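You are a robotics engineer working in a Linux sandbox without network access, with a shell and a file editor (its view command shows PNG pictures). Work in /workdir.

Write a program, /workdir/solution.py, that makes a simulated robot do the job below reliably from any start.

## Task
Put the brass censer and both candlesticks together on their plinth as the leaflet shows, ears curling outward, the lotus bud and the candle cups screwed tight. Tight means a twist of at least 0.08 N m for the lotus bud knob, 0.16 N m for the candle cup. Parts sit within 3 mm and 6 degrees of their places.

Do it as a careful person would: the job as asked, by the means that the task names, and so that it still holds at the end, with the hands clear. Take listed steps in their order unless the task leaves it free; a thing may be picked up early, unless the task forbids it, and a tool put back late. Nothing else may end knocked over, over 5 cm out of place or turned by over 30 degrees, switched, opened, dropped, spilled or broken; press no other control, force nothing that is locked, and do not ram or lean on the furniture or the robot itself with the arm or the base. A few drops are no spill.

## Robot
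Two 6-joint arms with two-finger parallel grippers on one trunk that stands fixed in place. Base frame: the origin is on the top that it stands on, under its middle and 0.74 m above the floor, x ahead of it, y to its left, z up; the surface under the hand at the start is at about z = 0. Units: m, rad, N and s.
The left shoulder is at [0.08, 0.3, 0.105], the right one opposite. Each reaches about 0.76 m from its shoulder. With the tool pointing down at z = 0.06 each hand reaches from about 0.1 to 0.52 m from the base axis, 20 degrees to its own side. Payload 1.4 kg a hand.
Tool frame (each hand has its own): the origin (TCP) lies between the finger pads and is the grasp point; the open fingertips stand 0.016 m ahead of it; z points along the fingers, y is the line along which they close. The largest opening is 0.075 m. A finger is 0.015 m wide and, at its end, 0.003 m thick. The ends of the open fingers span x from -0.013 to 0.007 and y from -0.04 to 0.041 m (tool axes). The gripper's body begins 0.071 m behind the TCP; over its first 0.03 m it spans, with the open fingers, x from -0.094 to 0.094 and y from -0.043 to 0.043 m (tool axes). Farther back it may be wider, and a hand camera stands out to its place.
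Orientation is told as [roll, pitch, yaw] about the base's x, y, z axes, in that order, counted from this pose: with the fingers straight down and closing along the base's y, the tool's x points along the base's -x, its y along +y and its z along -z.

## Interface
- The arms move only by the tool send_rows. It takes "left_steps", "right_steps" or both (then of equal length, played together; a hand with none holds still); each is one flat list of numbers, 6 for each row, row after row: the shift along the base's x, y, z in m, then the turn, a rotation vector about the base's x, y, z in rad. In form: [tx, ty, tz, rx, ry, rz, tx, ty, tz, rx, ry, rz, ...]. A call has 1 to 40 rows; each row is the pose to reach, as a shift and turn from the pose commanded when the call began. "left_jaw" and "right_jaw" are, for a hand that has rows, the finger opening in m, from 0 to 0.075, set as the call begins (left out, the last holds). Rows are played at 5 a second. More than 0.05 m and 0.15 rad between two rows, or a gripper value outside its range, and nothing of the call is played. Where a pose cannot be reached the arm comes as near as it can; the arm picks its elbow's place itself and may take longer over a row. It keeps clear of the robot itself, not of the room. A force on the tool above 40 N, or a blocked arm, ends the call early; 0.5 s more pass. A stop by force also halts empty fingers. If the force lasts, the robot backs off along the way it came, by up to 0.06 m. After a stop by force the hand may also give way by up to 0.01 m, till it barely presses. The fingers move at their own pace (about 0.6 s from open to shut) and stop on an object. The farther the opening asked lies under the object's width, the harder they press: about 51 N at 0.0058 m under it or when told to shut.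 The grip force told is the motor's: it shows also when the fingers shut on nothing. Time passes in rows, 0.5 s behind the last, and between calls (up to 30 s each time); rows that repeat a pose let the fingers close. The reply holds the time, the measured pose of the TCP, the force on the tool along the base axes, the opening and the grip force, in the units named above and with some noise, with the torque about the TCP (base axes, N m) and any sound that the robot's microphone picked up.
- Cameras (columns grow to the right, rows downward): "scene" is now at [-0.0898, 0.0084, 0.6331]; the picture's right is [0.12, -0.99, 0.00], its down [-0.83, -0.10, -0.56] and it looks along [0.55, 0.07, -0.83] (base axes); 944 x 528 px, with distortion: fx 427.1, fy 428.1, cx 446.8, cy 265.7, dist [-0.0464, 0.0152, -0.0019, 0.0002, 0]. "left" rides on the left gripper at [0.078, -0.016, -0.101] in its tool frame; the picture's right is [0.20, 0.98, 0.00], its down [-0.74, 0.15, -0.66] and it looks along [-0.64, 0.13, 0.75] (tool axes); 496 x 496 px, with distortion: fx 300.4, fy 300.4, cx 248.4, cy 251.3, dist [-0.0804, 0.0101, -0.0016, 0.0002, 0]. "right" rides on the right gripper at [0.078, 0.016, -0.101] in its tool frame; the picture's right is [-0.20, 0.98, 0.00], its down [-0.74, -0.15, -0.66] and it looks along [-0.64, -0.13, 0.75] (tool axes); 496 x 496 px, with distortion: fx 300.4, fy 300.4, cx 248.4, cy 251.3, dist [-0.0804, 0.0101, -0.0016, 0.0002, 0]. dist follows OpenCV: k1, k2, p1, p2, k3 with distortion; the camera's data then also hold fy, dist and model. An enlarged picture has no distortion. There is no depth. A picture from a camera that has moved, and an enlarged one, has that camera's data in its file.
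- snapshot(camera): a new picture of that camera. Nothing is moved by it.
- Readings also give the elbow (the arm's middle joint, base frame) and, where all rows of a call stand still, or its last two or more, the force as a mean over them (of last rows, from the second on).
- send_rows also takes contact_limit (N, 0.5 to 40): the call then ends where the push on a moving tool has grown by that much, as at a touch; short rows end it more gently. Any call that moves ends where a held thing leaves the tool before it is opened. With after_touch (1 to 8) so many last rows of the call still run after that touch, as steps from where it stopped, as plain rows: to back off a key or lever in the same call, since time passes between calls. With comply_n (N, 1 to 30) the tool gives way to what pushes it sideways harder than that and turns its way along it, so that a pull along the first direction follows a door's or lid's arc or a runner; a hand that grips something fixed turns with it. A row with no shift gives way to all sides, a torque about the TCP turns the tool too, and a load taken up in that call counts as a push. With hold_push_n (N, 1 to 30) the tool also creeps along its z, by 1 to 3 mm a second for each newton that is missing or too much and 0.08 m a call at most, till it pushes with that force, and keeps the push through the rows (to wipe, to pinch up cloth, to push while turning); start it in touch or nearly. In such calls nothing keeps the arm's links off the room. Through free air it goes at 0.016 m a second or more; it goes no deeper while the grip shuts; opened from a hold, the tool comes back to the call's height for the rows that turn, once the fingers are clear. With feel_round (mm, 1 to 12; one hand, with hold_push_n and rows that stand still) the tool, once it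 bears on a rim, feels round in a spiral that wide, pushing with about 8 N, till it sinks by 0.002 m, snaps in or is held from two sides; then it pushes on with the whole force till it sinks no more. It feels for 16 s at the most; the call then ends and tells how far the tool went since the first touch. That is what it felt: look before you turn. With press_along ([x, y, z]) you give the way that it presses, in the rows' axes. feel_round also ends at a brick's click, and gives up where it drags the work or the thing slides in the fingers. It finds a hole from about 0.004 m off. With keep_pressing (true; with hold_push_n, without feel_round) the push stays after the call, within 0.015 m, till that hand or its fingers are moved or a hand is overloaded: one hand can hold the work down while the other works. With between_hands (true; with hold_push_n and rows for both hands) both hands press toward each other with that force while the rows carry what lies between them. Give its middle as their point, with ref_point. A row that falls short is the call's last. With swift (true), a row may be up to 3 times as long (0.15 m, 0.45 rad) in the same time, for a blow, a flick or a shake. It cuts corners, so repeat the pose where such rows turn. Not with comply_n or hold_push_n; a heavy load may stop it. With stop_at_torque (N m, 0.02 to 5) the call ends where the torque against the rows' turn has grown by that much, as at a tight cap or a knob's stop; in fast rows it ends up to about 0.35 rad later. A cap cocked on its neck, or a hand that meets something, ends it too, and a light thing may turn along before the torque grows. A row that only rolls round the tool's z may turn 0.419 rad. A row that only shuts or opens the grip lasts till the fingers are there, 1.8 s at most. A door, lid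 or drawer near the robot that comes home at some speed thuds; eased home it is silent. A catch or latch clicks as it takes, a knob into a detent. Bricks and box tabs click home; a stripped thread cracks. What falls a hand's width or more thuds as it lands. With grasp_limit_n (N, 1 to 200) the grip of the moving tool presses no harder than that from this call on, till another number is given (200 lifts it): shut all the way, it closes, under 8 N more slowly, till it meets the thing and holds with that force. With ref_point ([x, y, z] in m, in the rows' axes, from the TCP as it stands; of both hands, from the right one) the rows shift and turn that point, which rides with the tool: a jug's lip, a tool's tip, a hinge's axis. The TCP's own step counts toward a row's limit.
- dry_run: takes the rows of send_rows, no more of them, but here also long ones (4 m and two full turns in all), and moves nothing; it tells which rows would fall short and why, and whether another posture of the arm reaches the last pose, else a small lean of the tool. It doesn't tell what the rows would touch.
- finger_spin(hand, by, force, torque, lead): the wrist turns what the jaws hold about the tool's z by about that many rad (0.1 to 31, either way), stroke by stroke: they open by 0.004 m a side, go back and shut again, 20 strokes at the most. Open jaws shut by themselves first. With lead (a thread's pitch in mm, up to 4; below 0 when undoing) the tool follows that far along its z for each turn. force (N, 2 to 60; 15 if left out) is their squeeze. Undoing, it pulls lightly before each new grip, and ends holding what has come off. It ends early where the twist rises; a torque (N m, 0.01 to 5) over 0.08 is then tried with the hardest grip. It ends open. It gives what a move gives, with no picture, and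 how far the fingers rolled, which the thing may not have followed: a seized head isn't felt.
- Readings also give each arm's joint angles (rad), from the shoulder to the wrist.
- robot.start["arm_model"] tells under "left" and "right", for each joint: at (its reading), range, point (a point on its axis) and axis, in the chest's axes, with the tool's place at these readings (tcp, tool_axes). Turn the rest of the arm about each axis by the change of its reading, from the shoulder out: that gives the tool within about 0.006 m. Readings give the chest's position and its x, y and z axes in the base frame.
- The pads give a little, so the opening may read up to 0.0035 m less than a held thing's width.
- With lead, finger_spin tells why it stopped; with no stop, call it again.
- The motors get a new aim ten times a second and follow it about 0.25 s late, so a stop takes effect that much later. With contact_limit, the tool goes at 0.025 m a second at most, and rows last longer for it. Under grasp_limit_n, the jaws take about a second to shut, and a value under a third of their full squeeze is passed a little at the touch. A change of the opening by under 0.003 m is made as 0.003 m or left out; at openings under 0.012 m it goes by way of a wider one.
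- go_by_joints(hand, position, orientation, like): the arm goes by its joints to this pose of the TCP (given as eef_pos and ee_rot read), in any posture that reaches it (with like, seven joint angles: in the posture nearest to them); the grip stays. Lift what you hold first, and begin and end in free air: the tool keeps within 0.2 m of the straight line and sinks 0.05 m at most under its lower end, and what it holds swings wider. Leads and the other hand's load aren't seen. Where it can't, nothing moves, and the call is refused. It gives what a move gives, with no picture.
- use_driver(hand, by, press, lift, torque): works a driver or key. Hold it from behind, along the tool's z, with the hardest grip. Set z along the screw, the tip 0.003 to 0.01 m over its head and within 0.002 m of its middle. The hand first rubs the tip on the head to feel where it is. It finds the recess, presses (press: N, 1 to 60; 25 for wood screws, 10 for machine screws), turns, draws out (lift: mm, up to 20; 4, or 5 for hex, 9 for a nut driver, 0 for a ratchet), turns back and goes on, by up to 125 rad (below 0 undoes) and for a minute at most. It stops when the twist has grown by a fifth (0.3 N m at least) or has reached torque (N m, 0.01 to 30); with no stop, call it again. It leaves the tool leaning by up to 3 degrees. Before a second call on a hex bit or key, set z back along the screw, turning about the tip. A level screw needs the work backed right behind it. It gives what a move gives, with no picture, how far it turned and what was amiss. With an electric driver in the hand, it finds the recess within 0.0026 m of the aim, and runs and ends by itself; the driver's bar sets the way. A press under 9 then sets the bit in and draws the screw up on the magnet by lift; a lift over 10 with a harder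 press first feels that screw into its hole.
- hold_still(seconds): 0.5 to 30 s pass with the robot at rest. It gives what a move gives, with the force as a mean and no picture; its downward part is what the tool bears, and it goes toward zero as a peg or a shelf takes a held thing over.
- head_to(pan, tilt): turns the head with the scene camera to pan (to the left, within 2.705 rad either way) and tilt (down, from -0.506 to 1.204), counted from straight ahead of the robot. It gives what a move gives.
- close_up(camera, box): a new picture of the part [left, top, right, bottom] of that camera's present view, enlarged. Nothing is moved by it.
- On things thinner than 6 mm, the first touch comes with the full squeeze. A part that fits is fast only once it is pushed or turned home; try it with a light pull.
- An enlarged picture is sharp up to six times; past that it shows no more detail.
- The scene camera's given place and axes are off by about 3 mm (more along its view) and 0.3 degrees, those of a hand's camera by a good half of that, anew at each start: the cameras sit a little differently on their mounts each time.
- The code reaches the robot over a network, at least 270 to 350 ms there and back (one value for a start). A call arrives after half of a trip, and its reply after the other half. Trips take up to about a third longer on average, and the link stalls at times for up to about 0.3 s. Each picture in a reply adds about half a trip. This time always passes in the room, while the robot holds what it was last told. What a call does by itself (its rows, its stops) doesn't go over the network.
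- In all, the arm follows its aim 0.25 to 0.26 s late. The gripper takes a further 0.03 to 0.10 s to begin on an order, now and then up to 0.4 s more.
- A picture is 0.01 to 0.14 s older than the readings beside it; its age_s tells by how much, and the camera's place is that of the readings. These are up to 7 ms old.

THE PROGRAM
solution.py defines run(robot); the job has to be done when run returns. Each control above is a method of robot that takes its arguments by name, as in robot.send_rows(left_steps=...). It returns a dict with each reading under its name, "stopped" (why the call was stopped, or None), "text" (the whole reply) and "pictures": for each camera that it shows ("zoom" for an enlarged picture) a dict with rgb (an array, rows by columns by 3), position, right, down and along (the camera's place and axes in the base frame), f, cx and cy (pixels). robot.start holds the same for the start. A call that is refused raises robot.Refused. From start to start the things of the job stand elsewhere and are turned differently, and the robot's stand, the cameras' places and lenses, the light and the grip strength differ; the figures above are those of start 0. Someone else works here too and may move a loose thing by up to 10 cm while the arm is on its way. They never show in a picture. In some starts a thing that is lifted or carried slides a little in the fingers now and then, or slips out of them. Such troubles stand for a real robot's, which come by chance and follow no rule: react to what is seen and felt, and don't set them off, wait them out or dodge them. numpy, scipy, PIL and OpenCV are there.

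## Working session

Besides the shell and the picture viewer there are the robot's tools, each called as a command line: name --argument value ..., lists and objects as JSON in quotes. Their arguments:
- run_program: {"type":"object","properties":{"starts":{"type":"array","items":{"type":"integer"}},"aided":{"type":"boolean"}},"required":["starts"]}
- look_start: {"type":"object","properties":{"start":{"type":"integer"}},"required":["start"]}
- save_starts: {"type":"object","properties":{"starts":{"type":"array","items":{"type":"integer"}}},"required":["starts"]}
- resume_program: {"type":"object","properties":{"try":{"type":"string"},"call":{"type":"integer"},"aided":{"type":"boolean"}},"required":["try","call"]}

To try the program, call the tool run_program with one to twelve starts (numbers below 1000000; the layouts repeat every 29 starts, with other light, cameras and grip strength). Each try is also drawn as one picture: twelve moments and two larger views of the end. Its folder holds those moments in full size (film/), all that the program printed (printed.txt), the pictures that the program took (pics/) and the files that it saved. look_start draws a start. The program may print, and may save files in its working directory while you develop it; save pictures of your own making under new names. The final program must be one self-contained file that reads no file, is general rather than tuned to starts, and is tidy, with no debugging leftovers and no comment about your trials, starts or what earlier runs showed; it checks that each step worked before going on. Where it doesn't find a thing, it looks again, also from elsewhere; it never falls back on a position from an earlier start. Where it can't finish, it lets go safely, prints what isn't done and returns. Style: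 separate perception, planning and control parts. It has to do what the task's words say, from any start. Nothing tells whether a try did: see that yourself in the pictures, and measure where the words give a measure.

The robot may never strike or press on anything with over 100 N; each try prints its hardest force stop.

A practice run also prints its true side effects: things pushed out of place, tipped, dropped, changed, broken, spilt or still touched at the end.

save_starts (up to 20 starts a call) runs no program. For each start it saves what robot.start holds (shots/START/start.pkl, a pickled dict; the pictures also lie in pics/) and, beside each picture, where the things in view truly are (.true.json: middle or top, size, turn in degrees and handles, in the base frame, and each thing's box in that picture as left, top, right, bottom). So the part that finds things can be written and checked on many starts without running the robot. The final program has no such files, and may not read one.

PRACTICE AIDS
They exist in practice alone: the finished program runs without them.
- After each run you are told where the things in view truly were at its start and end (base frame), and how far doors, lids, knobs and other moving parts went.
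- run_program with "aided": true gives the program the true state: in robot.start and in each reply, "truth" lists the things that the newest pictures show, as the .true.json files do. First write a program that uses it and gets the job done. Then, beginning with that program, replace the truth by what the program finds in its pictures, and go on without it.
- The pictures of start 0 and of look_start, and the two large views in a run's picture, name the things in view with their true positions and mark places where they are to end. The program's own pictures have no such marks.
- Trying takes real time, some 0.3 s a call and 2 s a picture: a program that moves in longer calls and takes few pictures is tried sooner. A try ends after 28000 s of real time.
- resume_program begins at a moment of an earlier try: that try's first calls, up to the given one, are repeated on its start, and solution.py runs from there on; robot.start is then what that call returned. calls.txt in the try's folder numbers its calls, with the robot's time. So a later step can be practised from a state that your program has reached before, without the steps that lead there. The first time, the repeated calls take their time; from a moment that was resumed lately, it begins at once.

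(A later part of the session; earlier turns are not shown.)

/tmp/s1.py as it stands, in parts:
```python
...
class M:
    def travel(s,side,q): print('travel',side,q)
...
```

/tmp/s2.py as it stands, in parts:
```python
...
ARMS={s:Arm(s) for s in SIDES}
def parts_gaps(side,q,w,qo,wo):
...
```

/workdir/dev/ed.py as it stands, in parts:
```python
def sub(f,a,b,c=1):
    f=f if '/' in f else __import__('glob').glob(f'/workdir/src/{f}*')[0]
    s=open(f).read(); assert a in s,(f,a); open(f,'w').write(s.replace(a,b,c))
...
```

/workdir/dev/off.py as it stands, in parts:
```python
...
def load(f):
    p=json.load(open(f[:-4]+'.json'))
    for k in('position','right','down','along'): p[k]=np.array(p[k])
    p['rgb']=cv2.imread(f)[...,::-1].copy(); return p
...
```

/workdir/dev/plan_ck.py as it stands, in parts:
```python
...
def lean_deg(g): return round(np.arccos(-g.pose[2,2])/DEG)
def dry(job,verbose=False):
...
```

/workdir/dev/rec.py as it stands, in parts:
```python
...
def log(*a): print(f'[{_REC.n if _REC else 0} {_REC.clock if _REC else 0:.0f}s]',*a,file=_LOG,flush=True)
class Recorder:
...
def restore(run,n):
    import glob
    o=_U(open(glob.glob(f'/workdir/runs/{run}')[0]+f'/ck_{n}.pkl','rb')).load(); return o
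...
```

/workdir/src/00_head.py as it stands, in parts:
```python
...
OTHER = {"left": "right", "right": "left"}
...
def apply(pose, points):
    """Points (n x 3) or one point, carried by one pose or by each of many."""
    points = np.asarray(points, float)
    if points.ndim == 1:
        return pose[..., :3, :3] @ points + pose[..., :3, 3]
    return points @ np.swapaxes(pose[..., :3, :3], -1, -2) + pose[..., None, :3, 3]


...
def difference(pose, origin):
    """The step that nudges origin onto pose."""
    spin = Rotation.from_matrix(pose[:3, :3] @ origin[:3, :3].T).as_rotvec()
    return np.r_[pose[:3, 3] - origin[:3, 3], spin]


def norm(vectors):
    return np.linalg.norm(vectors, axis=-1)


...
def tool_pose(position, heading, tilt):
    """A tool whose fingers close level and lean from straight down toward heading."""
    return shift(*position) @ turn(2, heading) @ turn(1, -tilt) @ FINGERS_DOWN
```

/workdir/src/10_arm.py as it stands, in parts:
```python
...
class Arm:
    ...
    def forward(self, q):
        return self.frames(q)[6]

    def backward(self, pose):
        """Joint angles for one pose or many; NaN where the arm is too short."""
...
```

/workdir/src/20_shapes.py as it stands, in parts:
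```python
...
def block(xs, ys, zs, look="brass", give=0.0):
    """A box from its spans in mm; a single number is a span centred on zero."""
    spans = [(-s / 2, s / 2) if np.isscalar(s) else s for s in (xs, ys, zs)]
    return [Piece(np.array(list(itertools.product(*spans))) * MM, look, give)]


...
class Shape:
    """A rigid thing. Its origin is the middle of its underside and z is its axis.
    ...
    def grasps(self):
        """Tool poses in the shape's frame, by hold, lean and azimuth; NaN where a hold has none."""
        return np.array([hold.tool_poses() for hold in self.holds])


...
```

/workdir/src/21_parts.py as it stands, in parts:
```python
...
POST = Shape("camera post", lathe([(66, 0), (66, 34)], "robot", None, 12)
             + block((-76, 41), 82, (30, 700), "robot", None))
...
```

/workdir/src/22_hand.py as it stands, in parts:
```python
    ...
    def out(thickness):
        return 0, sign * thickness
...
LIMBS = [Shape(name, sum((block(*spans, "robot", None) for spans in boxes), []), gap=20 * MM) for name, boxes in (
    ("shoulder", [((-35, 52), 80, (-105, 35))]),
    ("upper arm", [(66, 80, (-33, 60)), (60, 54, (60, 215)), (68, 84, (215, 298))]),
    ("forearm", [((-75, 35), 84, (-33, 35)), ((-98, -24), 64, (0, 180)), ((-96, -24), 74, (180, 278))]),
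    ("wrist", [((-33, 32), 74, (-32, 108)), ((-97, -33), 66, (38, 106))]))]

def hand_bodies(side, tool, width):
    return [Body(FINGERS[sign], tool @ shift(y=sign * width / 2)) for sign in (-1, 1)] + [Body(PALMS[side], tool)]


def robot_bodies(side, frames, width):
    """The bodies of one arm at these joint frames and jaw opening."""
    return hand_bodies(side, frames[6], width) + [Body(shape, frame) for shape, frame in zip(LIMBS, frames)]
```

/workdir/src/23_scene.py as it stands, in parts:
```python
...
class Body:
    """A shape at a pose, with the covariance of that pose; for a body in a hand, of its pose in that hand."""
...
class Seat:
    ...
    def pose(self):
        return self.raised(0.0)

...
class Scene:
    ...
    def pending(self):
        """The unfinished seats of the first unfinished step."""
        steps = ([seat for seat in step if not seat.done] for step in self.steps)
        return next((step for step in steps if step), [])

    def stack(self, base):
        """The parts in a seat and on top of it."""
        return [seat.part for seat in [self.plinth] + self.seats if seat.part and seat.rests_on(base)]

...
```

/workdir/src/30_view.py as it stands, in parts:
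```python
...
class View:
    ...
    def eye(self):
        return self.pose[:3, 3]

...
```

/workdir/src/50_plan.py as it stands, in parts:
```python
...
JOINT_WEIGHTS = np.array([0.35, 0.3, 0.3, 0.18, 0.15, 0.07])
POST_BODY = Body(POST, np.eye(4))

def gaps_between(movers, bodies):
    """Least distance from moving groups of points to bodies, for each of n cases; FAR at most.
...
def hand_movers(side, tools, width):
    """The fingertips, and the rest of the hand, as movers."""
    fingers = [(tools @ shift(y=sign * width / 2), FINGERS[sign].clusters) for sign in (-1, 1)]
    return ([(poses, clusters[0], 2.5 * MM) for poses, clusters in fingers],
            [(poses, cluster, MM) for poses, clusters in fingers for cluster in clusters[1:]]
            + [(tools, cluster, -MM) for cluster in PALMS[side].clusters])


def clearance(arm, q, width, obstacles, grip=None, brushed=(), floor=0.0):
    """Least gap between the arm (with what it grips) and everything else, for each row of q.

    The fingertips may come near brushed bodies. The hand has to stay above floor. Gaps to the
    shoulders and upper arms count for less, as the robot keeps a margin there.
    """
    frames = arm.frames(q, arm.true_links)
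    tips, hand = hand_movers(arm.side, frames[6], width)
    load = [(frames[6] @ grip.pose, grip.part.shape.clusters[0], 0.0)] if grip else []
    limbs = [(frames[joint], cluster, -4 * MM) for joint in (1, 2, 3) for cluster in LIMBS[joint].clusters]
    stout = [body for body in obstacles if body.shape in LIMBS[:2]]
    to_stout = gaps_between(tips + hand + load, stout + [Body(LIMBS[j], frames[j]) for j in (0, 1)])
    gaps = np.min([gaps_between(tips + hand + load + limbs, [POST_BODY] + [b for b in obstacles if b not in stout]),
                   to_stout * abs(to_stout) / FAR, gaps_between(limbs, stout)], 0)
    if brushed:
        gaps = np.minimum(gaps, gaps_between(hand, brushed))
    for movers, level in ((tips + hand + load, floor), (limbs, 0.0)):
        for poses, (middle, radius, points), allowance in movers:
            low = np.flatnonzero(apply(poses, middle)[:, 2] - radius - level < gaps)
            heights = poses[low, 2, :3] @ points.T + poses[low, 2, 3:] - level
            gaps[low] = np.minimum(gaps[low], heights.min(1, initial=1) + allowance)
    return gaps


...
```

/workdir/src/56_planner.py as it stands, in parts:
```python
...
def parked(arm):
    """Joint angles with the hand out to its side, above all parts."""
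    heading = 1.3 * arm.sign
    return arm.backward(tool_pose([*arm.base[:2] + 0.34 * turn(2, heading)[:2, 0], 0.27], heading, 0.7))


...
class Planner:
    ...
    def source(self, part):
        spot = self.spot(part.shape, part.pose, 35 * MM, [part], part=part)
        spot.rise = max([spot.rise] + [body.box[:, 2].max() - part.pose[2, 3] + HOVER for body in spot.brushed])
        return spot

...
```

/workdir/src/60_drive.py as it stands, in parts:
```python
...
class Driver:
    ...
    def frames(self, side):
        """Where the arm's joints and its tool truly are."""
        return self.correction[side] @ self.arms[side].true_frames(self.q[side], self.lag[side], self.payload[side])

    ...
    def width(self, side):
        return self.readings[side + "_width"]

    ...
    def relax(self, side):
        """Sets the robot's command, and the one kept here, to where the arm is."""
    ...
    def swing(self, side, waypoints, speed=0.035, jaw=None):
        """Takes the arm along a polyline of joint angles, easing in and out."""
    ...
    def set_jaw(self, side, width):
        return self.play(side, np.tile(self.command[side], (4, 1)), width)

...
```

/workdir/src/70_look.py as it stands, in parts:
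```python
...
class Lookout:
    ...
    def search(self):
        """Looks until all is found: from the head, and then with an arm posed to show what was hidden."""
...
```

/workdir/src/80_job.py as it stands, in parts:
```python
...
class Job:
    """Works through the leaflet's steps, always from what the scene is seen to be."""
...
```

View /tmp/m.png

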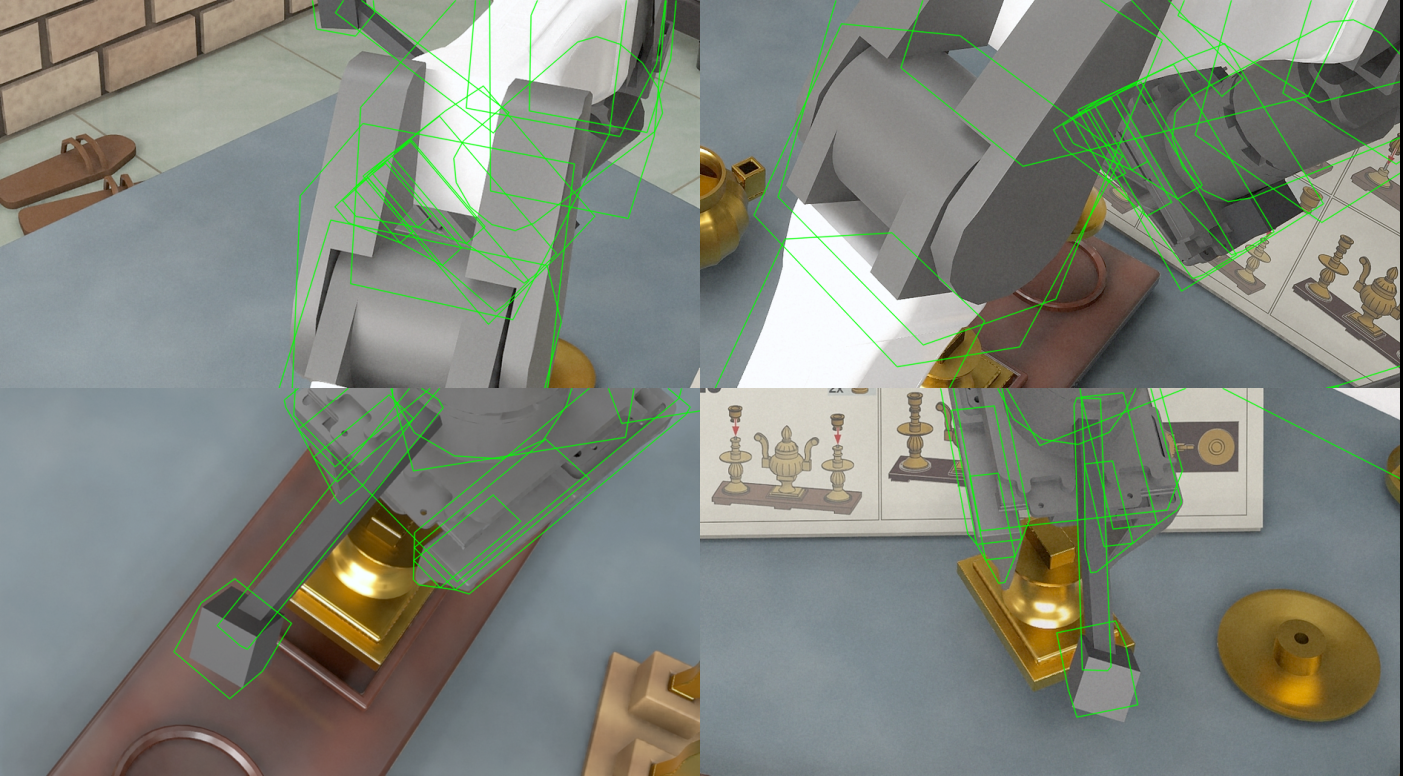

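```bash
cd /workdir; cat dev/ed.py; grep -n "SURE\b.*=\|LIKELY.*=" src/00_head.py src/40_find.py | head; cat > dev/selfc.py <<'E'
def run(robot):
    robot=Recorder(robot); job=Job(robot); d=job.driver; rng=np.random.default_rng(int(abs(robot.start['left_eef_pos'][0])*1e5)); out=[]
    for side, arm in d.arms.items():
        place = d.pose(side)[:2, 3]
        d.swing(side, [arm.backward(tool_pose([*place, *way[:1]], 0, way[1])) for way in ((0.165, 0.15), (0.23, 0.6))]); d.relax(side)
        job.mover.travel(side, parked(arm))
    side='left'; arm=d.arms[side]; R=d.arms['right']
    def trial(q,tag,via=None):
        a=d.command[side]; path=[]
        if via is not None: path=list(np.linspace(a,via,7)[1:]); a=via
        path=np.array(path+[a+(q-a)*(1-(1-s)**2) for s in np.linspace(0,1,31)[1:-1]]+[q])
        o=arm.forward(d.command[side])
        try: t=robot._r.dry_run(**{side+'_steps':np.ravel([difference(p,o) for p in arm.forward(path)]).tolist()})['text']
        except robot.Refused as e: t='REFUSED '+str(e)
        out.append((tag,side,path,t,d.command[OTHER[side]].copy(),d.width(side),d.width(OTHER[side])))
    def movers(q,w):
        fr=arm.frames(q); return fr,sum(hand_movers(side,fr[6],w),[]),[(fr[j],c,0) for j in(1,2,3) for c in LIMBS[j].clusters]
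    for w in (0.075,0.02):
        job.mover.travel(side, arm.backward(tool_pose([0.33,0.3,0.25],0,0.6))); d.set_jaw(side,w); d.relax(side)
        q=rng.uniform([-2.2,-1.2,1.2,-0.5,0.5,-1.9],[2.2,1.4,3,1.5,2.6,1.9],(60000,6)); T=arm.forward(q)
        q=q[(T[:,2,3]>0.0)&(T[:,2,3]<0.25)&(T[:,2,2]<-0.4)&(norm(T[:,:2,3]-arm.base[:2])<0.26)&(T[:,0,3]>0.03)][:1500]
        fr,h,l=movers(q,w); g=gaps_between(h,[Body(LIMBS[j],fr[j]) for j in(0,1)])
        for x in q[(g>-0.002)&(g<0.033)][:260]: trial(x,'own',np.r_[x[0],d.command[side][1:]])
        q=rng.uniform([-2.2,-1.4,0.5,-0.5,0.5,-1.9],[2.2,1.4,3,1.5,2.6,1.9],(60000,6)); T=arm.forward(q)
        q=q[(T[:,2,3]>0.02)&(T[:,2,3]<0.3)&(T[:,2,2]<-0.4)&(T[:,0,3]>0.05)][:5000]
        fr,h,l=movers(q,w); g=np.minimum(gaps_between(h,[POST_BODY]),gaps_between(l,[POST_BODY]))
        for x in q[(g>0)&(g<0.03)][:120]: trial(x,'post',np.r_[np.clip(x[0],-0.6,0.6),d.command[side][1:]])
        q=rng.uniform([0.8,-0.2,0.5,-0.8,0.5,-1.9],[1.7,1.6,2.4,1.5,2.6,1.9],(100000,6)); T=arm.forward(q)
        q=q[(T[:,2,3]>0.0)&(T[:,2,3]<0.2)&(T[:,2,2]<-0.4)&(T[:,0,3]>0.08)&(norm(T[:,:2,3]-R.base[:2])<0.2)][:2500]
        fr,h,l=movers(q,w); g=gaps_between(h+l,robot_bodies('right',R.frames(d.q['right']),0.075))
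        for x in q[(g>0)&(g<0.03)&(gaps_between(h+l,[POST_BODY])>0.025)][:120]: trial(x,'other',np.r_[x[0]-0.5,x[1:]])
        pickle.dump(out,open('selfc.pkl','wb'))
    log(len(out))
E
dev/mk.sh dev/selfc.py
```

```text
def sub(f,a,b,c=1):
    f=f if '/' in f else __import__('glob').glob(f'/workdir/src/{f}*')[0]
    s=open(f).read(); assert a in s,(f,a); open(f,'w').write(s.replace(a,b,c))
def between(f,a,b,new):
    f=f if '/' in f else __import__('glob').glob(f'/workdir/src/{f}*')[0]
    s=open(f).read(); i=s.index(a); j=s.index(b,i+1) if b else len(s); open(f,'w').write(s[:i]+new+s[j:])
src/40_find.py:5:SURE, LIKELY = 0.7, 0.5
src/40_find.py:185:    return max((body for body in bodies if body.support > SURE), key=lambda body: body.evidence, default=None)
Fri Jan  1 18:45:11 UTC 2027
```

run_program --starts '[0,1]' --aided true

```text
start 0: the program ran to its end; ended at 345 s after 1011 calls; force stops 0; side effects: none; picture: runs/024_start0/film.png
truly, at the start (base frame, m): altar plinth middle [0.258, -0.02, 0.013], turned -12.0 degrees; censer stand middle [0.333, 0.228, 0.028], turned -26.0 degrees; censer bowl middle [0.136, 0.492, 0.038], turned 87.0 degrees; censer ear middle [0.241, -0.176, 0.048], turned -89.0 degrees; censer ear middle [0.286, -0.176, 0.048], turned -89.0 degrees; censer lid middle [0.286, -0.295, 0.022], turned 179.0 degrees; candlestick foot middle [0.364, 0.338, 0.074], turned -110.0 degrees; fluted stem middle [0.266, 0.534, 0.025], turned 1.0 degrees; drip pan middle [0.442, 0.466, 0.008], turned 101.0 degrees; candlestick foot middle [0.422, 0.123, 0.074], turned 23.0 degrees; drip pan middle [0.424, -0.419, 0.008], turned 66.0 degrees; plain neck middle [0.47, -0.305, 0.019], turned 178.0 degrees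; lotus bud knob middle [0.526, -0.255, 0.013], turned 107.0 degrees; candle cup middle [0.182, 0.21, 0.017], turned 177.0 degrees; candle cup middle [0.419, -0.195, 0.017], turned -109.0 degrees; ear block middle [0.264, -0.166, 0.013], turned -89.0 degrees
truly, at the end (base frame, m): altar plinth middle [0.258, -0.02, 0.013], turned -12.0 degrees; censer stand middle [0.333, 0.228, 0.028], turned -26.0 degrees; censer bowl middle [0.136, 0.492, 0.038], turned 87.0 degrees; censer ear middle [0.241, -0.176, 0.048], turned -89.0 degrees; censer ear middle [0.286, -0.176, 0.048], turned -89.0 degrees; censer lid middle [0.286, -0.295, 0.022], turned 179.0 degrees; candlestick foot middle [0.364, 0.338, 0.074], turned -110.0 degrees; fluted stem middle [0.266, 0.534, 0.025], turned 1.0 degrees; drip pan middle [0.442, 0.466, 0.008], turned 101.0 degrees; plain neck middle [0.219, 0.461, 0.019], turned -104.0 degrees; candlestick foot middle [0.422, 0.123, 0.074], turned 23.0 degrees; drip pan middle [0.424, -0.419, 0.008], turned 66.0 degrees; plain neck middle [0.47, -0.305, 0.019], turned 178.0 degrees; lotus bud knob middle [0.526, -0.255, 0.013], turned 107.0 degrees; candle cup middle [0.182, 0.21, 0.017], turned 177.0 degrees; candle cup middle [0.419, -0.195, 0.017], turned -109.0 degrees

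start 1: the program ran to its end; ended at 365 s after 1011 calls; force stops 0; side effects: none; picture: runs/024_start1/film.png
truly, at the start (base frame, m): altar plinth middle [0.283, -0.154, 0.013], turned -76.0 degrees; censer stand middle [0.455, -0.142, 0.028], turned -59.0 degrees; censer bowl middle [0.249, 0.156, 0.038], turned 103.0 degrees; censer ear middle [0.267, -0.422, 0.048], turned -94.0 degrees; censer ear middle [0.312, -0.425, 0.048], turned -94.0 degrees; censer lid middle [0.142, -0.41, 0.022], turned -168.0 degrees; candlestick foot middle [0.444, 0.252, 0.074], turned 80.0 degrees; fluted stem middle [0.18, 0.286, 0.025], turned -172.0 degrees; drip pan middle [0.394, 0.129, 0.008], turned 65.0 degrees; plain neck middle [0.518, 0.143, 0.019], turned 166.0 degrees; candlestick foot middle [0.455, -0.249, 0.074], turned -95.0 degrees; fluted stem middle [0.161, -0.622, 0.025], turned 150.0 degrees; drip pan middle [0.42, -0.472, 0.008], turned -30.0 degrees; plain neck middle [0.328, -0.568, 0.019], turned 159.0 degrees; lotus bud knob middle [0.167, -0.512, 0.013], turned -56.0 degrees; candle cup middle [0.26, 0.266, 0.017], turned 31.0 degrees
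truly, at the end (base frame, m): altar plinth middle [0.283, -0.154, 0.013], turned -76.0 degrees; censer stand middle [0.455, -0.142, 0.028], turned -59.0 degrees; censer bowl middle [0.249, 0.156, 0.038], turned 103.0 degrees; censer ear middle [0.267, -0.422, 0.048], turned -94.0 degrees; censer ear middle [0.312, -0.425, 0.048], turned -94.0 degrees; censer lid middle [0.142, -0.41, 0.022], turned -168.0 degrees; candlestick foot middle [0.444, 0.252, 0.074], turned 80.0 degrees; fluted stem middle [0.18, 0.286, 0.025], turned -172.0 degrees; drip pan middle [0.394, 0.129, 0.008], turned 65.0 degrees; plain neck middle [0.518, 0.143, 0.019], turned 166.0 degrees; candlestick foot middle [0.455, -0.249, 0.074], turned -95.0 degrees; drip pan middle [0.42, -0.472, 0.008], turned -30.0 degrees; plain neck middle [0.328, -0.568, 0.019], turned 159.0 degrees; candle cup middle [0.26, 0.266, 0.017], turned 31.0 degrees; candle cup middle [0.329, -0.495, 0.017], turned 12.0 degrees; ear block middle [0.29, -0.413, 0.013], turned -94.0 degrees
```

```bash
cd /workdir; cat > /tmp/s4.py <<'E'
exec(open('/tmp/s2.py').read().split('for run in')[0])
out=sum((pickle.load(open(f'/workdir/runs/024_start{s}/selfc.pkl','rb')) for s in(0,1)),[])
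print(collections.Counter((o[0],round(o[5],2),'meet' in o[3],'fall short' in o[3],'REFUSED' in o[3]) for o in out))
D=[]
for tag,side,path,t,qo,w,wo in out:
    m=re.search(r'fall short: rows? ([\d, to-]+) \(row (\d+): ([^;]*); short by ([\d.]+) m and ([\d.]+)',t)
    if m and 'meet' in m[3]:
        k=int(m[2])-1; step=norm(ARMS[side].forward(path[k])[:3,3]-ARMS[side].forward(path[k-1])[:3,3]) if k else 1
        D.append(dict(tag=tag,hit=1,q=path[k],prev=path[k-1],w=w,qo=qo,short=float(m[4]),ang=float(m[5]),step=step,k=k,path=path))
    elif not m and 'REFUSED' not in t: D.append(dict(tag=tag,hit=0,q=path[-1],w=w,qo=qo,path=path))
for d in D: d['g']=parts_gaps('left',d['q'],d['w'],d['qo'],0.075)
pickle.dump(D,open('/tmp/selfD.pkl','wb'))
for tag in('own','post','other'):
  for w in(0,1):
    for hit in(0,1):
        g=[min(d['g'].values(),default=60) for d in D if d['tag']==tag and d['hit']==hit and (d['w']>0.05)==w]
        print(tag,'open' if w else 'shut',hit,np.histogram(g,[-50,0,5,10,15,20,25,30,35,40,70])[0])
H=[d for d in D if d['hit']]
print(np.percentile([d['short'] for d in H],[0,10,50,90]),np.percentile([d['step'] for d in H],[0,10,50,90]))
for d in sorted(H,key=lambda d:-min(d['g'].values(),default=60))[:14]: print(d['tag'],d['k'],d['short'],round(d['step'],3),d['q'].round(1),{k:v for k,v in d['g'].items() if v<45})
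E
python3 /tmp/s4.py
```

```text
Counter({('own', 0.02, False, False, False): 386, ('own', 0.07, False, False, False): 357, ('other', 0.07, False, False, False): 203, ('other', 0.02, False, False, False): 202, ('post', 0.02, False, False, False): 190, ('post', 0.07, False, False, False): 187, ('own', 0.07, True, True, False): 152, ('own', 0.02, True, True, False): 130, ('post', 0.07, True, True, False): 50, ('post', 0.02, True, True, False): 46, ('other', 0.02, True, True, False): 38, ('other', 0.07, True, True, False): 37, ('own', 0.07, False, True, False): 11, ('own', 0.02, False, True, False): 4, ('post', 0.02, False, True, False): 4, ('post', 0.07, False, True, False): 3})
own shut 0 [21 45 39 37 59 76 58 51  0  0]
own shut 1 [62 28 10  5  9  3  6  4  1  2]
own open 0 [19 46 35 52 45 75 64 21  0  0]
own open 1 [74 28 20  9  6  8  2  4  0  1]
post shut 0 [ 5 25 21 36 37 39 23  4  0  0]
post shut 1 [24  8  5  3  2  2  1  1  0  0]
post open 0 [ 1 35 36 17 33 30 29  3  1  2]
post open 1 [23 15  3  5  1  1  2  0  0  0]
other shut 0 [ 0  9 16 39 38 52 40  8  0  0]
other shut 1 [0 5 7 4 9 7 3 2 1 0]
other open 0 [ 0 13 21 21 39 56 47  6  0  0]
other open 1 [0 7 3 9 7 4 1 5 0 1]
[0.    0.003 0.005 0.016] [0.0003 0.0023 0.006  0.0852]
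own 22 0.009 0.009 [-1.4  0.1  2.2  1.4  1.3 -1.4] {}
own 25 0.005 0.006 [-1.3  0.3  2.2  1.4  2.1  1.5] {}
other 28 0.004 0.005 [ 1.2  0.7  1.3  0.4  0.6 -1.9] {'fing-oua': 43}
own 24 0.01 0.008 [-1.9  0.2  2.3  1.2  1.6  0.8] {'fing-sh': 41}
other 29 0.004 0.004 [ 1.2  0.8  1.2  1.   0.6 -1. ] {'fing-osh': 38, 'fing-oua': 37, 'palm-osh': 37, 'palm-oua': 37}
own 26 0.003 0.005 [-1.7 -0.1  2.3  1.4  1.1  1.2] {'fing-sh': 44, 'fing-ua': 36, 'palm-sh': 42, 'palm-ua': 35}
own 22 0.003 0.009 [-1.6 -0.1  2.3  1.2  1.4 -1. ] {'fing-ua': 43, 'palm-sh': 34, 'palm-ua': 34}
post 25 0.003 0.004 [ 1.3  0.2  2.4  1.3  2.  -1.5] {'fing-sh': 41, 'fing-ua': 38, 'palm-sh': 40, 'palm-ua': 33, 'limb-post': 34}
own 27 0.005 0.005 [-1.7 -0.2  2.3  1.2  1.7  1.1] {'fing-ua': 33}
own 26 0.005 0.006 [-1.5 -0.   2.3  1.2  1.4  0.7] {'fing-sh': 43, 'fing-ua': 32}
own 23 0.011 0.009 [-1.3 -0.1  2.4  1.2  1.5 -0.9] {'fing-ua': 35, 'palm-sh': 34, 'palm-ua': 32}
other 30 0.005 0.003 [ 1.3  0.7  1.5  0.4  0.9 -0. ] {'fing-osh': 32, 'fing-oua': 35, 'palm-osh': 37, 'palm-oua': 32}
other 31 0.003 0.003 [ 1.2  1.2  0.8  0.6  0.5 -1.9] {'fing-osh': 43, 'fing-oua': 32, 'palm-oua': 33}
own 28 0.004 0.004 [-1.9  0.1  2.2  1.4  1.3  0.5] {'fing-sh': 40, 'fing-ua': 31}
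```

```bash
cd /workdir; cat > /tmp/s5.py <<'E'
exec(open('/tmp/s2.py').read().split('for run in')[0])
from scipy.optimize import minimize
D=pickle.load(open('/tmp/selfD.pkl','rb')); arm=ARMS['left']
S=[]
for d in D:
    if d['hit']:
        if d['short']<0.012 and d['step']<0.015: S+=[(d['q'],d['w'],1,d['qo']),(d['path'][max(d['k']-3,0)],d['w'],0,d['qo'])]
    else: S.append((d['q'],d['w'],0,d['qo']))
y=np.array([s[2] for s in S]); print(len(y),y.sum())
P=[];G=[]
keys=[a+'-'+b for a in('fing','palm','limb') for b in('sh','ua','post','osh','oua','orest')]
for q,w,h,qo in S:
    fr=arm.frames(q[None]); tips,hand=hand_movers('left',fr[6],w)
    p=np.concatenate([apply(po[0],c[2][::3]) for po,c,_ in tips+hand]); p[:,1]=abs(p[:,1])-0.3; P.append(p)
    g=parts_gaps('left',q,w,qo,0.075); G.append([g.get(k,60) for k in keys])
P=np.array(P,np.float32)*1000;G=np.array(G,float); pickle.dump((S,P,G,keys,y),open('/tmp/selfS.pkl','wb')); print(P.shape)
E
python3 /tmp/s5.py; cat > /tmp/s6.py <<'E'
import pickle,numpy as np
from scipy.optimize import minimize
np.set_printoptions(precision=1,suppress=True,linewidth=200)
S,P,G,keys,y=pickle.load(open('/tmp/selfS.pkl','rb'))
use=[i for i,k in enumerate(keys) if (G[:,i]<25).sum()>5]
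keep=(P[...,2]<140)&(abs(P[...,1])<170)&(P[...,0]<180); idx=np.argsort(~keep,1)[:,:keep.sum(1).max()]; P=np.take_along_axis(P,idx[...,None],1)
def box(v):
    d=np.stack([np.maximum(P[...,0]-v[0],v[1]-P[...,0]),abs(P[...,1])-v[2],P[...,2]-v[3]],-1)
    return (np.linalg.norm(np.maximum(d,0),axis=-1)+np.minimum(d.max(-1),0)).min(1)-v[4]
def gap(v): return np.c_[box(v),G[:,use]-v[5:]]
def loss(v):
    g=gap(v).min(1); return np.logaddexp(0,np.where(y,g,-g)/2.5).sum()+0.002*(v[5:]**2).sum()+0.01*(v[4]-10)**2
v=np.r_[96,20,100,60,10,np.zeros(len(use))]
r=minimize(loss,v,method='Powell',options=dict(maxfev=1500,xtol=0.3)); v=r.x; print(r.fun,v[:5],{keys[i]:round(a) for i,a in zip(use,v[5:])})
g=gap(v); w=g.argmin(1); g=g.min(1)
for h in(0,1): print(h,np.histogram(g[y==h],[-50,-10,-6,-3,0,3,6,10,15,70])[0])
for i in np.flatnonzero((y==1)&(g>6)|(y==0)&(g<-6)): print(y[i],round(g[i]),(['box']+[keys[k] for k in use])[w[i]],S[i][0],round(S[i][1],2),{k:int(a) for k,a in zip(keys,G[i]) if a<25})
E
python3 /tmp/s6.py
```

```text
2247 361
(2247, 811, 3)
529.7217372735322 [86.2 35.1 92.9 49.8 14.1] {'fing-sh': -8, 'fing-ua': 2, 'fing-post': -7, 'fing-osh': -7, 'fing-oua': 7, 'fing-orest': 0, 'palm-sh': -2, 'palm-ua': 0, 'palm-post': -9, 'palm-osh': -11, 'palm-oua': 1, 'palm-orest': 0, 'limb-sh': -4, 'limb-post': -3, 'limb-oua': 2, 'limb-orest': 0}
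0 [  1   4  12  81  93 184 222 290 999]
1 [ 17  49  58 116  54  43  14   3   7]
0 -8 box [-0.2  0.4  2.5  1.   2.2 -0.8] 0.07 {'fing-sh': 14}
0 -8 box [-0.4  0.1  2.5  1.1  1.7 -0.9] 0.07 {'fing-sh': 5, 'fing-ua': 20}
1 9 palm-ua [ 0.7 -0.2  2.4  1.   2.1 -0. ] 0.07 {'palm-sh': 7, 'palm-ua': 9}
1 36 fing-oua [ 1.2  0.7  1.3  0.4  0.6 -1.9] 0.07 {}
1 10 palm-oua [1.4 1.1 0.6 0.6 2.2 0.7] 0.07 {'palm-osh': 12, 'palm-oua': 11}
1 7 fing-oua [1.2 1.1 0.9 0.5 0.7 1.8] 0.07 {'fing-osh': 11, 'fing-oua': 14}
1 8 palm-oua [1.3 1.2 0.5 0.6 1.6 1. ] 0.07 {'palm-osh': 10, 'palm-oua': 9}
1 9 palm-ua [ 0.1 -1.   2.7  0.6  0.7  0.2] 0.02 {'palm-sh': 8, 'palm-ua': 9}
1 9 palm-ua [ 1.1 -1.   2.7  0.5  1.4 -0.2] 0.02 {'palm-sh': 15, 'palm-ua': 9}
1 19 box [-2.2 -0.3  2.4  1.1  1.3  1. ] 0.02 {}
1 33 box [-1.7 -0.1  2.3  1.4  1.1  1.2] 0.02 {}
1 23 palm-sh [-1.5 -0.9  2.4  1.3  1.8  1.7] 0.02 {'palm-sh': 21}
1 12 fing-oua [1.2 1.  0.7 0.9 1.  1.1] 0.02 {'fing-osh': 19, 'fing-oua': 19}
1 12 fing-oua [ 1.2  1.1  0.5  1.   0.7 -0.4] 0.02 {'fing-osh': 19, 'fing-oua': 19}
1 8 fing-ua [ 1.3 -0.5  2.2  1.5  1.6  0.9] 0.07 {'fing-sh': 7, 'fing-ua': 10}
1 8 fing-post [ 1.4 -0.5  3.  -0.4  1.5  0.4] 0.07 {'fing-post': 1, 'palm-post': 11, 'limb-sh': 20}
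1 6 fing-oua [ 1.3  1.2  0.5  0.7  0.8 -0.5] 0.07 {'fing-osh': 10, 'fing-oua': 13, 'palm-oua': 19}
1 7 fing-oua [ 1.2  0.7  1.5 -0.1  0.9  1.4] 0.07 {'fing-osh': 16, 'fing-oua': 14}
1 16 fing-oua [ 1.4  0.5  1.4  0.4  1.1 -1.9] 0.07 {'fing-oua': 23}
1 25 fing-oua [ 1.2  1.2  0.8  0.6  0.5 -1.9] 0.07 {}
1 6 fing-oua [ 1.3  1.   0.8  0.9  1.5 -0.4] 0.07 {'fing-osh': 13, 'fing-oua': 13, 'palm-oua': 20}
1 8 palm-sh [ 0.  -0.4  2.4  1.   1.6 -0. ] 0.02 {'palm-sh': 6, 'palm-ua': 9}
0 -7 box [-1.3 -0.3  2.8  0.7  1.   0.8] 0.02 {'fing-sh': 20, 'palm-sh': 13, 'palm-ua': 11}
1 9 palm-ua [ 1.1 -0.2  2.4  0.8  1.8 -0. ] 0.02 {'palm-sh': 7, 'palm-ua': 9}
0 -6 box [-1.3  0.6  2.2  1.4  1.6  0.8] 0.02 {}
1 7 palm-sh [ 1.3 -0.1  2.4  1.   2.2  0.1] 0.02 {'palm-sh': 5, 'palm-ua': 9}
1 11 limb-post [ 1.6 -0.4  2.5  1.1  2.  -1.6] 0.02 {'limb-post': 8}
1 19 limb-post [ 1.9 -0.6  2.5  0.8  1.9 -1.5] 0.02 {'limb-post': 16}
0 -12 box [1.2 1.2 0.7 1.2 0.7 1.7] 0.02 {'fing-osh': 13}
```

```bash
cd /workdir; cat > /tmp/s7.py <<'E'
exec(open('/tmp/s2.py').read().split('for run in')[0])
from scipy.optimize import minimize
np.set_printoptions(precision=1,suppress=True,linewidth=200)
S,P,G,keys,y=pickle.load(open('/tmp/selfS.pkl','rb')); arm=ARMS['left']
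q=np.array([s[0] for s in S]); w=np.array([s[1] for s in S])*1000; T=arm.forward(q); T[:,:3,3]*=1000
# which single point in the tool frame explains the hits that the plain model misses
def boxd(p,v):
    p=p.copy(); d=np.stack([np.maximum(p[...,0]-v[0],v[1]-p[...,0]),abs(p[...,1])-v[2],p[...,2]-v[3]],-1)
    return norm(np.maximum(d,0))+np.minimum(d.max(-1),0)
v=[96,24,100,60]
base=boxd(P,v).min(1); rest=np.minimum(G.min(1),base)
odd=(y==1)&(rest>11); free=y==0
print(odd.sum(),'free',np.histogram(base[free],[-50,-6,-3,0,3,6,10,15,70])[0],'hit',np.histogram(base[(y==1)&(G.min(1)>11)],[-50,-6,-3,0,3,6,10,15,70])[0])
res=[]
for x in range(-110,111,10):
  for yy in range(0,70,10):
    for z in range(-200,31,10):
        g=[]
        for s in(-1,1):
            p=apply(T,np.array([[x,s*yy,z]]))[:,0]; p[:,1]=abs(p[:,1])-300; g.append(boxd(p,v))
        g=np.min(g,0); res.append(((g[odd]<6).sum()-(g[free]<0).sum(),(g[odd]<6).sum(),(g[free]<0).sum(),x,yy,z))
for r in sorted(res)[::-1][:8]: print(*r)
for i in np.flatnonzero(odd)[:25]:
    p=P[i][boxd(P[i],v).argmin()]; print(round(base[i]),round(G[i].min()),keys[G[i].argmin()],q[i],round(w[i]),T[i,:3,3].round(),p.round())
E
python3 /tmp/s7.py
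```

```text
11 free [  1   3   7  28  40  68  78 913] hit [ 5 22 27 24 14  9  3  7]
0 0 0 90 10 -110
0 0 0 90 10 -200
0 0 0 90 0 -110
0 0 0 90 0 -170
0 0 0 90 0 -190
0 0 0 90 0 -200
0 0 0 80 20 -160
0 0 0 80 20 -190
71 43 fing-oua [ 1.2  0.7  1.3  0.4  0.6 -1.9] 75 [ 174. -281.  130.] [158. -36.  94.]
22 28 palm-ua [-2.2 -0.3  2.4  1.1  1.3  1. ] 20 [ 47. 447.  52.] [ 21. 122.  64.]
35 35 palm-ua [-1.7 -0.1  2.3  1.4  1.1  1.2] 20 [151. 421.  87.] [104. 113.  92.]
51 21 palm-sh [-1.5 -0.9  2.4  1.3  1.8  1.7] 20 [ 66. 434. 122.] [ 70. 128. 102.]
39 19 fing-osh [1.2 1.  0.7 0.9 1.  1.1] 20 [ 132. -283.  108.] [123. -20.  89.]
25 19 fing-osh [ 1.2  1.1  0.5  1.   0.7 -0.4] 20 [ 134. -277.   84.] [114. -26.  76.]
15 14 fing-oua [ 1.2  0.7  1.5 -0.1  0.9  1.4] 75 [ 126. -276.   88.] [111. -34.  48.]
83 23 fing-oua [ 1.4  0.5  1.4  0.4  1.1 -1.9] 75 [ 152. -267.  165.] [147. -50. 126.]
41 32 fing-oua [ 1.2  1.2  0.8  0.6  0.5 -1.9] 75 [ 172. -341.   14.] [137. -72.  50.]
32 13 fing-osh [ 1.3  1.   0.8  0.9  1.5 -0.4] 75 [ 197. -248.   14.] [125. -33.  74.]
73 16 limb-post [ 1.9 -0.6  2.5  0.8  1.9 -1.5] 20 [83. 75. 95.] [  15. -151.  111.]
```

```bash
cd /workdir; grep -n "LEANS\|AZIMUTHS =" src/*.py | head -12; sed -n '/^class Shape/,/^class Hold/p' src/20_shapes.py; python3 - <<'E'
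exec(open('/workdir/dev/ed.py').read())
sub('22','''    ("forearm", [((-75, 35), 84, (-33, 35)), ((-98, -24), 64, (0, 180)), ((-96, -24), 74, (180, 278))]),''',
'''    ("forearm", [((-75, 35), 84, (-33, 35)), ((-96, -10), 84, (20, 90)), ((-98, -24), 64, (90, 180)),
                 ((-96, -24), 74, (180, 278))]),''')
sub('22','''

def hand_bodies(''','''MOUNTS = Shape("arm mounts", sum((block((24, 96), (y - 100, y + 100), (0, 60), "robot", None) for y in (-300, 300)), []))


def hand_bodies(''')
sub('50','''POST_BODY = Body(POST, np.eye(4))''','''POST_BODY, MOUNTS_BODY = Body(POST, np.eye(4)), Body(MOUNTS, np.eye(4))''')
sub('50','''    to_stout = gaps_between(tips + hand + load, stout + [Body(LIMBS[j], frames[j]) for j in (0, 1)])
''','''    to_stout = np.minimum(gaps_between(tips + hand + load, stout + [Body(LIMBS[j], frames[j]) for j in (0, 1)]),
                          gaps_between(tips + hand, [MOUNTS_BODY]))
''')
E
cat > /tmp/s8.py <<'E'
exec(open('/workdir/dev/plan_ck.py').read().split("if __name__")[0])
for run,n in(('023_start1',444),('023_start13',324),('023_start0',708),('023_start1',239)):
    job=restore(run,n); sc=job.scene; seats=sc.pending()
    for p in sc.loose:
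        if p.shape is seats[0].shape:
            src=job.planner.source(p)
            for arm in job.driver.arms.values(): print(run,p.shape.name,p.pose[:3,3].round(3),p.pose[:3,2].round(2),arm.side,[(lean_deg(g),round(g.cost,1)) for g in sorted(src.grasps(arm),key=lambda g:g.cost)][:8])
    t=time.time(); print(dry(job),time.time()-t)
E
python3 /tmp/s8.py
```

```text
src/20_shapes.py:131:LEANS = np.arange(-127.5, 136, 7.5) * DEG
src/20_shapes.py:132:AZIMUTHS = np.arange(24) * 15 * DEG
src/20_shapes.py:158:        poses = np.array([self.tool_pose(lean, AZIMUTHS) for lean in LEANS])
src/55_grasp.py:89:                                     + 0.25 * (LEANS[:, None] - 27 * DEG) ** 2)
src/55_grasp.py:157:        total = clockwise(costs, steps).max(0) + 0.3 * ways_in.min(0) + 2 * LEANS[:, None] ** 2 + 25 / steps
class Shape:
    """A rigid thing. Its origin is the middle of its underside and z is its axis.

    period is the turn about z after which it looks the same; 0 if it is round.
    """

    def __init__(self, name, pieces, period=0.0, mass=0.0, holds=(), gap=6 * MM):
        self.name, self.pieces, self.period, self.mass, self.holds, self.gap = name, pieces, period, mass, holds, gap
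        self.corners = np.concatenate([piece.corners for piece in pieces])
        self.low, self.high = self.corners.min(0), self.corners.max(0)
        self.middle = (self.low + self.high) / 2
        self.radius = norm(self.corners - self.middle).max()
        self.box = np.array(list(itertools.product(*zip(self.low, self.high))))
        self.look = pieces[0].look

    def centre(self):
        """About where its weight acts."""
        return np.average([piece.corners.mean(0) for piece in self.pieces], 0,
                          [ConvexHull(piece.corners).volume for piece in self.pieces])

    def rests(self):
        """The different poses in which it can lie on a level top, its centre over the origin."""
        arms = self.corners - self.centre
        rocking = rotation_of([0.02, 0.03, 0.01]) @ np.array(list(itertools.product((-1, 1), repeat=3))).T * 1.5 * DEG
        downs = []
        for down in sorted(ConvexHull(self.corners).equations[:, :3], key=lambda normal: normal[2]):
            twins = down * [[1, 1, 1], [-1, -1, 1] if self.period == np.pi else [1, 1, 1]]
            known = any(abs(other[2] - down[2]) < 0.1 if self.period == 0 else (twins @ other).max() > 0.95
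                        for other in downs)
            if not known and (arms @ unit(down + rocking.T).T).max(0).min() > (arms @ down).max() - 0.01 * MM:
                downs.append(down)
        return [make_pose(Rotation.align_vectors([-UP], [down])[0].as_matrix(), UP * (arms @ down).max())
                @ shift(*-self.centre) for down in downs]

    def turned(self, rest, step):
        """A rest turned about the vertical in steps, through all the ways in which it looks different."""
        span = self.period if abs(rest[2, 2]) > 0.999 else 2 * np.pi
        return turn(2, np.arange(0, max(span - 1e-6, 1e-6), step)) @ rest

    def field(self):
        """Distances to the shape on a grid around it: first corner, cell size, values."""
        cell = max(1.25 * MM, (np.prod(self.high - self.low + 0.03) / 3e5) ** (1 / 3))
        corner = self.low - 0.015
        filled = np.zeros(np.ceil((self.high + 0.015 - corner) / cell).astype(int) + 1, bool)
        for piece in self.pieces:
            spans = tuple(slice(int(a), int(b) + 2) for a, b in
                          zip((piece.corners.min(0) - corner) / cell, (piece.corners.max(0) - corner) / cell))
            points = np.moveaxis(np.mgrid[spans], 0, -1) * cell + corner
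            filled[spans] |= piece.distance(points) < 0.4 * cell
        return corner, cell, (distance_transform_edt(~filled) * cell).astype(np.float32)

    def distance(self, points):
        """How far points in the shape's frame are from it."""
        if len(self.pieces) <= 2 and not self.pieces[0].round:
            return np.min([piece.distance(points) for piece in self.pieces], 0)
        corner, cell, values = self.field
        place = (points - corner) / cell
        within = np.clip(place, 0, np.array(values.shape) - 1)
        index = (within + 0.5).astype(int)
        return np.hypot(values[index[..., 0], index[..., 1], index[..., 2]], norm(place - within) * cell)

    def clusters(self):
        """The surface as groups of points: (middle, radius, points) for each."""
        groups = [piece.skin(self.gap) for piece in self.pieces]
        if self.holds:
            groups = [np.concatenate(groups)]
        return [(g.mean(0), norm(g - g.mean(0)).max(), g) for g in groups]

    def grasps(self):
        """Tool poses in the shape's frame, by hold, lean and azimuth; NaN where a hold has none."""
        return np.array([hold.tool_poses() for hold in self.holds])


LEANS = np.arange(-127.5, 136, 7.5) * DEG
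AZIMUTHS = np.arange(24) * 15 * DEG
FINGER_END = 15.5 * MM
WIDE_OPEN = 75 * MM


class Hold:
023_start1 lotus bud [ 0.178 -0.528  0.011] [-0.56  0.81  0.15] left []
023_start1 lotus bud [ 0.178 -0.528  0.011] [-0.56  0.81  0.15] right [(68, np.float64(1.1)), (75, np.float64(1.2)), (60, np.float64(1.2)), (82, np.float64(1.3)), (90, np.float64(1.5)), (60, np.float64(1.6)), (68, np.float64(1.7)), (98, np.float64(1.7))]
bud:r105/2>l38h0/4[r120][r75] cup:r38/1[l120][l75] cup:r38/1[r105][r75] 12.413682460784912
023_start13 lotus bud [ 0.179 -0.32   0.01 ] [-0.63  0.76  0.12] left []
023_start13 lotus bud [ 0.179 -0.32   0.01 ] [-0.63  0.76  0.12] right []
BUD!take cup:l45/1[l120][l75] cup:r38/1[r120][r75] 10.559319972991943
023_start0 fluted stem [ 0.123 -0.369  0.   ] [-0.  0.  1.] left []
023_start0 fluted stem [ 0.123 -0.369  0.   ] [-0.  0.  1.] right [(30, np.float64(2.6))]
stem:r30/3R cup:r45/1[r105][r75] cup:r38/1[l90][l75] 7.525106906890869
023_start1 censer lid [ 0.143 -0.41   0.   ] [0. 0. 1.] left []
023_start1 censer lid [ 0.143 -0.41   0.   ] [0. 0. 1.] right [(0, np.float64(0.6)), (23, np.float64(0.7)), (15, np.float64(0.8)), (15, np.float64(1.1)), (23, np.float64(1.3)), (30, np.float64(1.7)), (30, np.float64(2.5))]
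bud:r105/2>l38h0/4[r120][r75] cup:r38/1[l120][l75] cup:r38/1[r105][r75] 11.757713556289673
```

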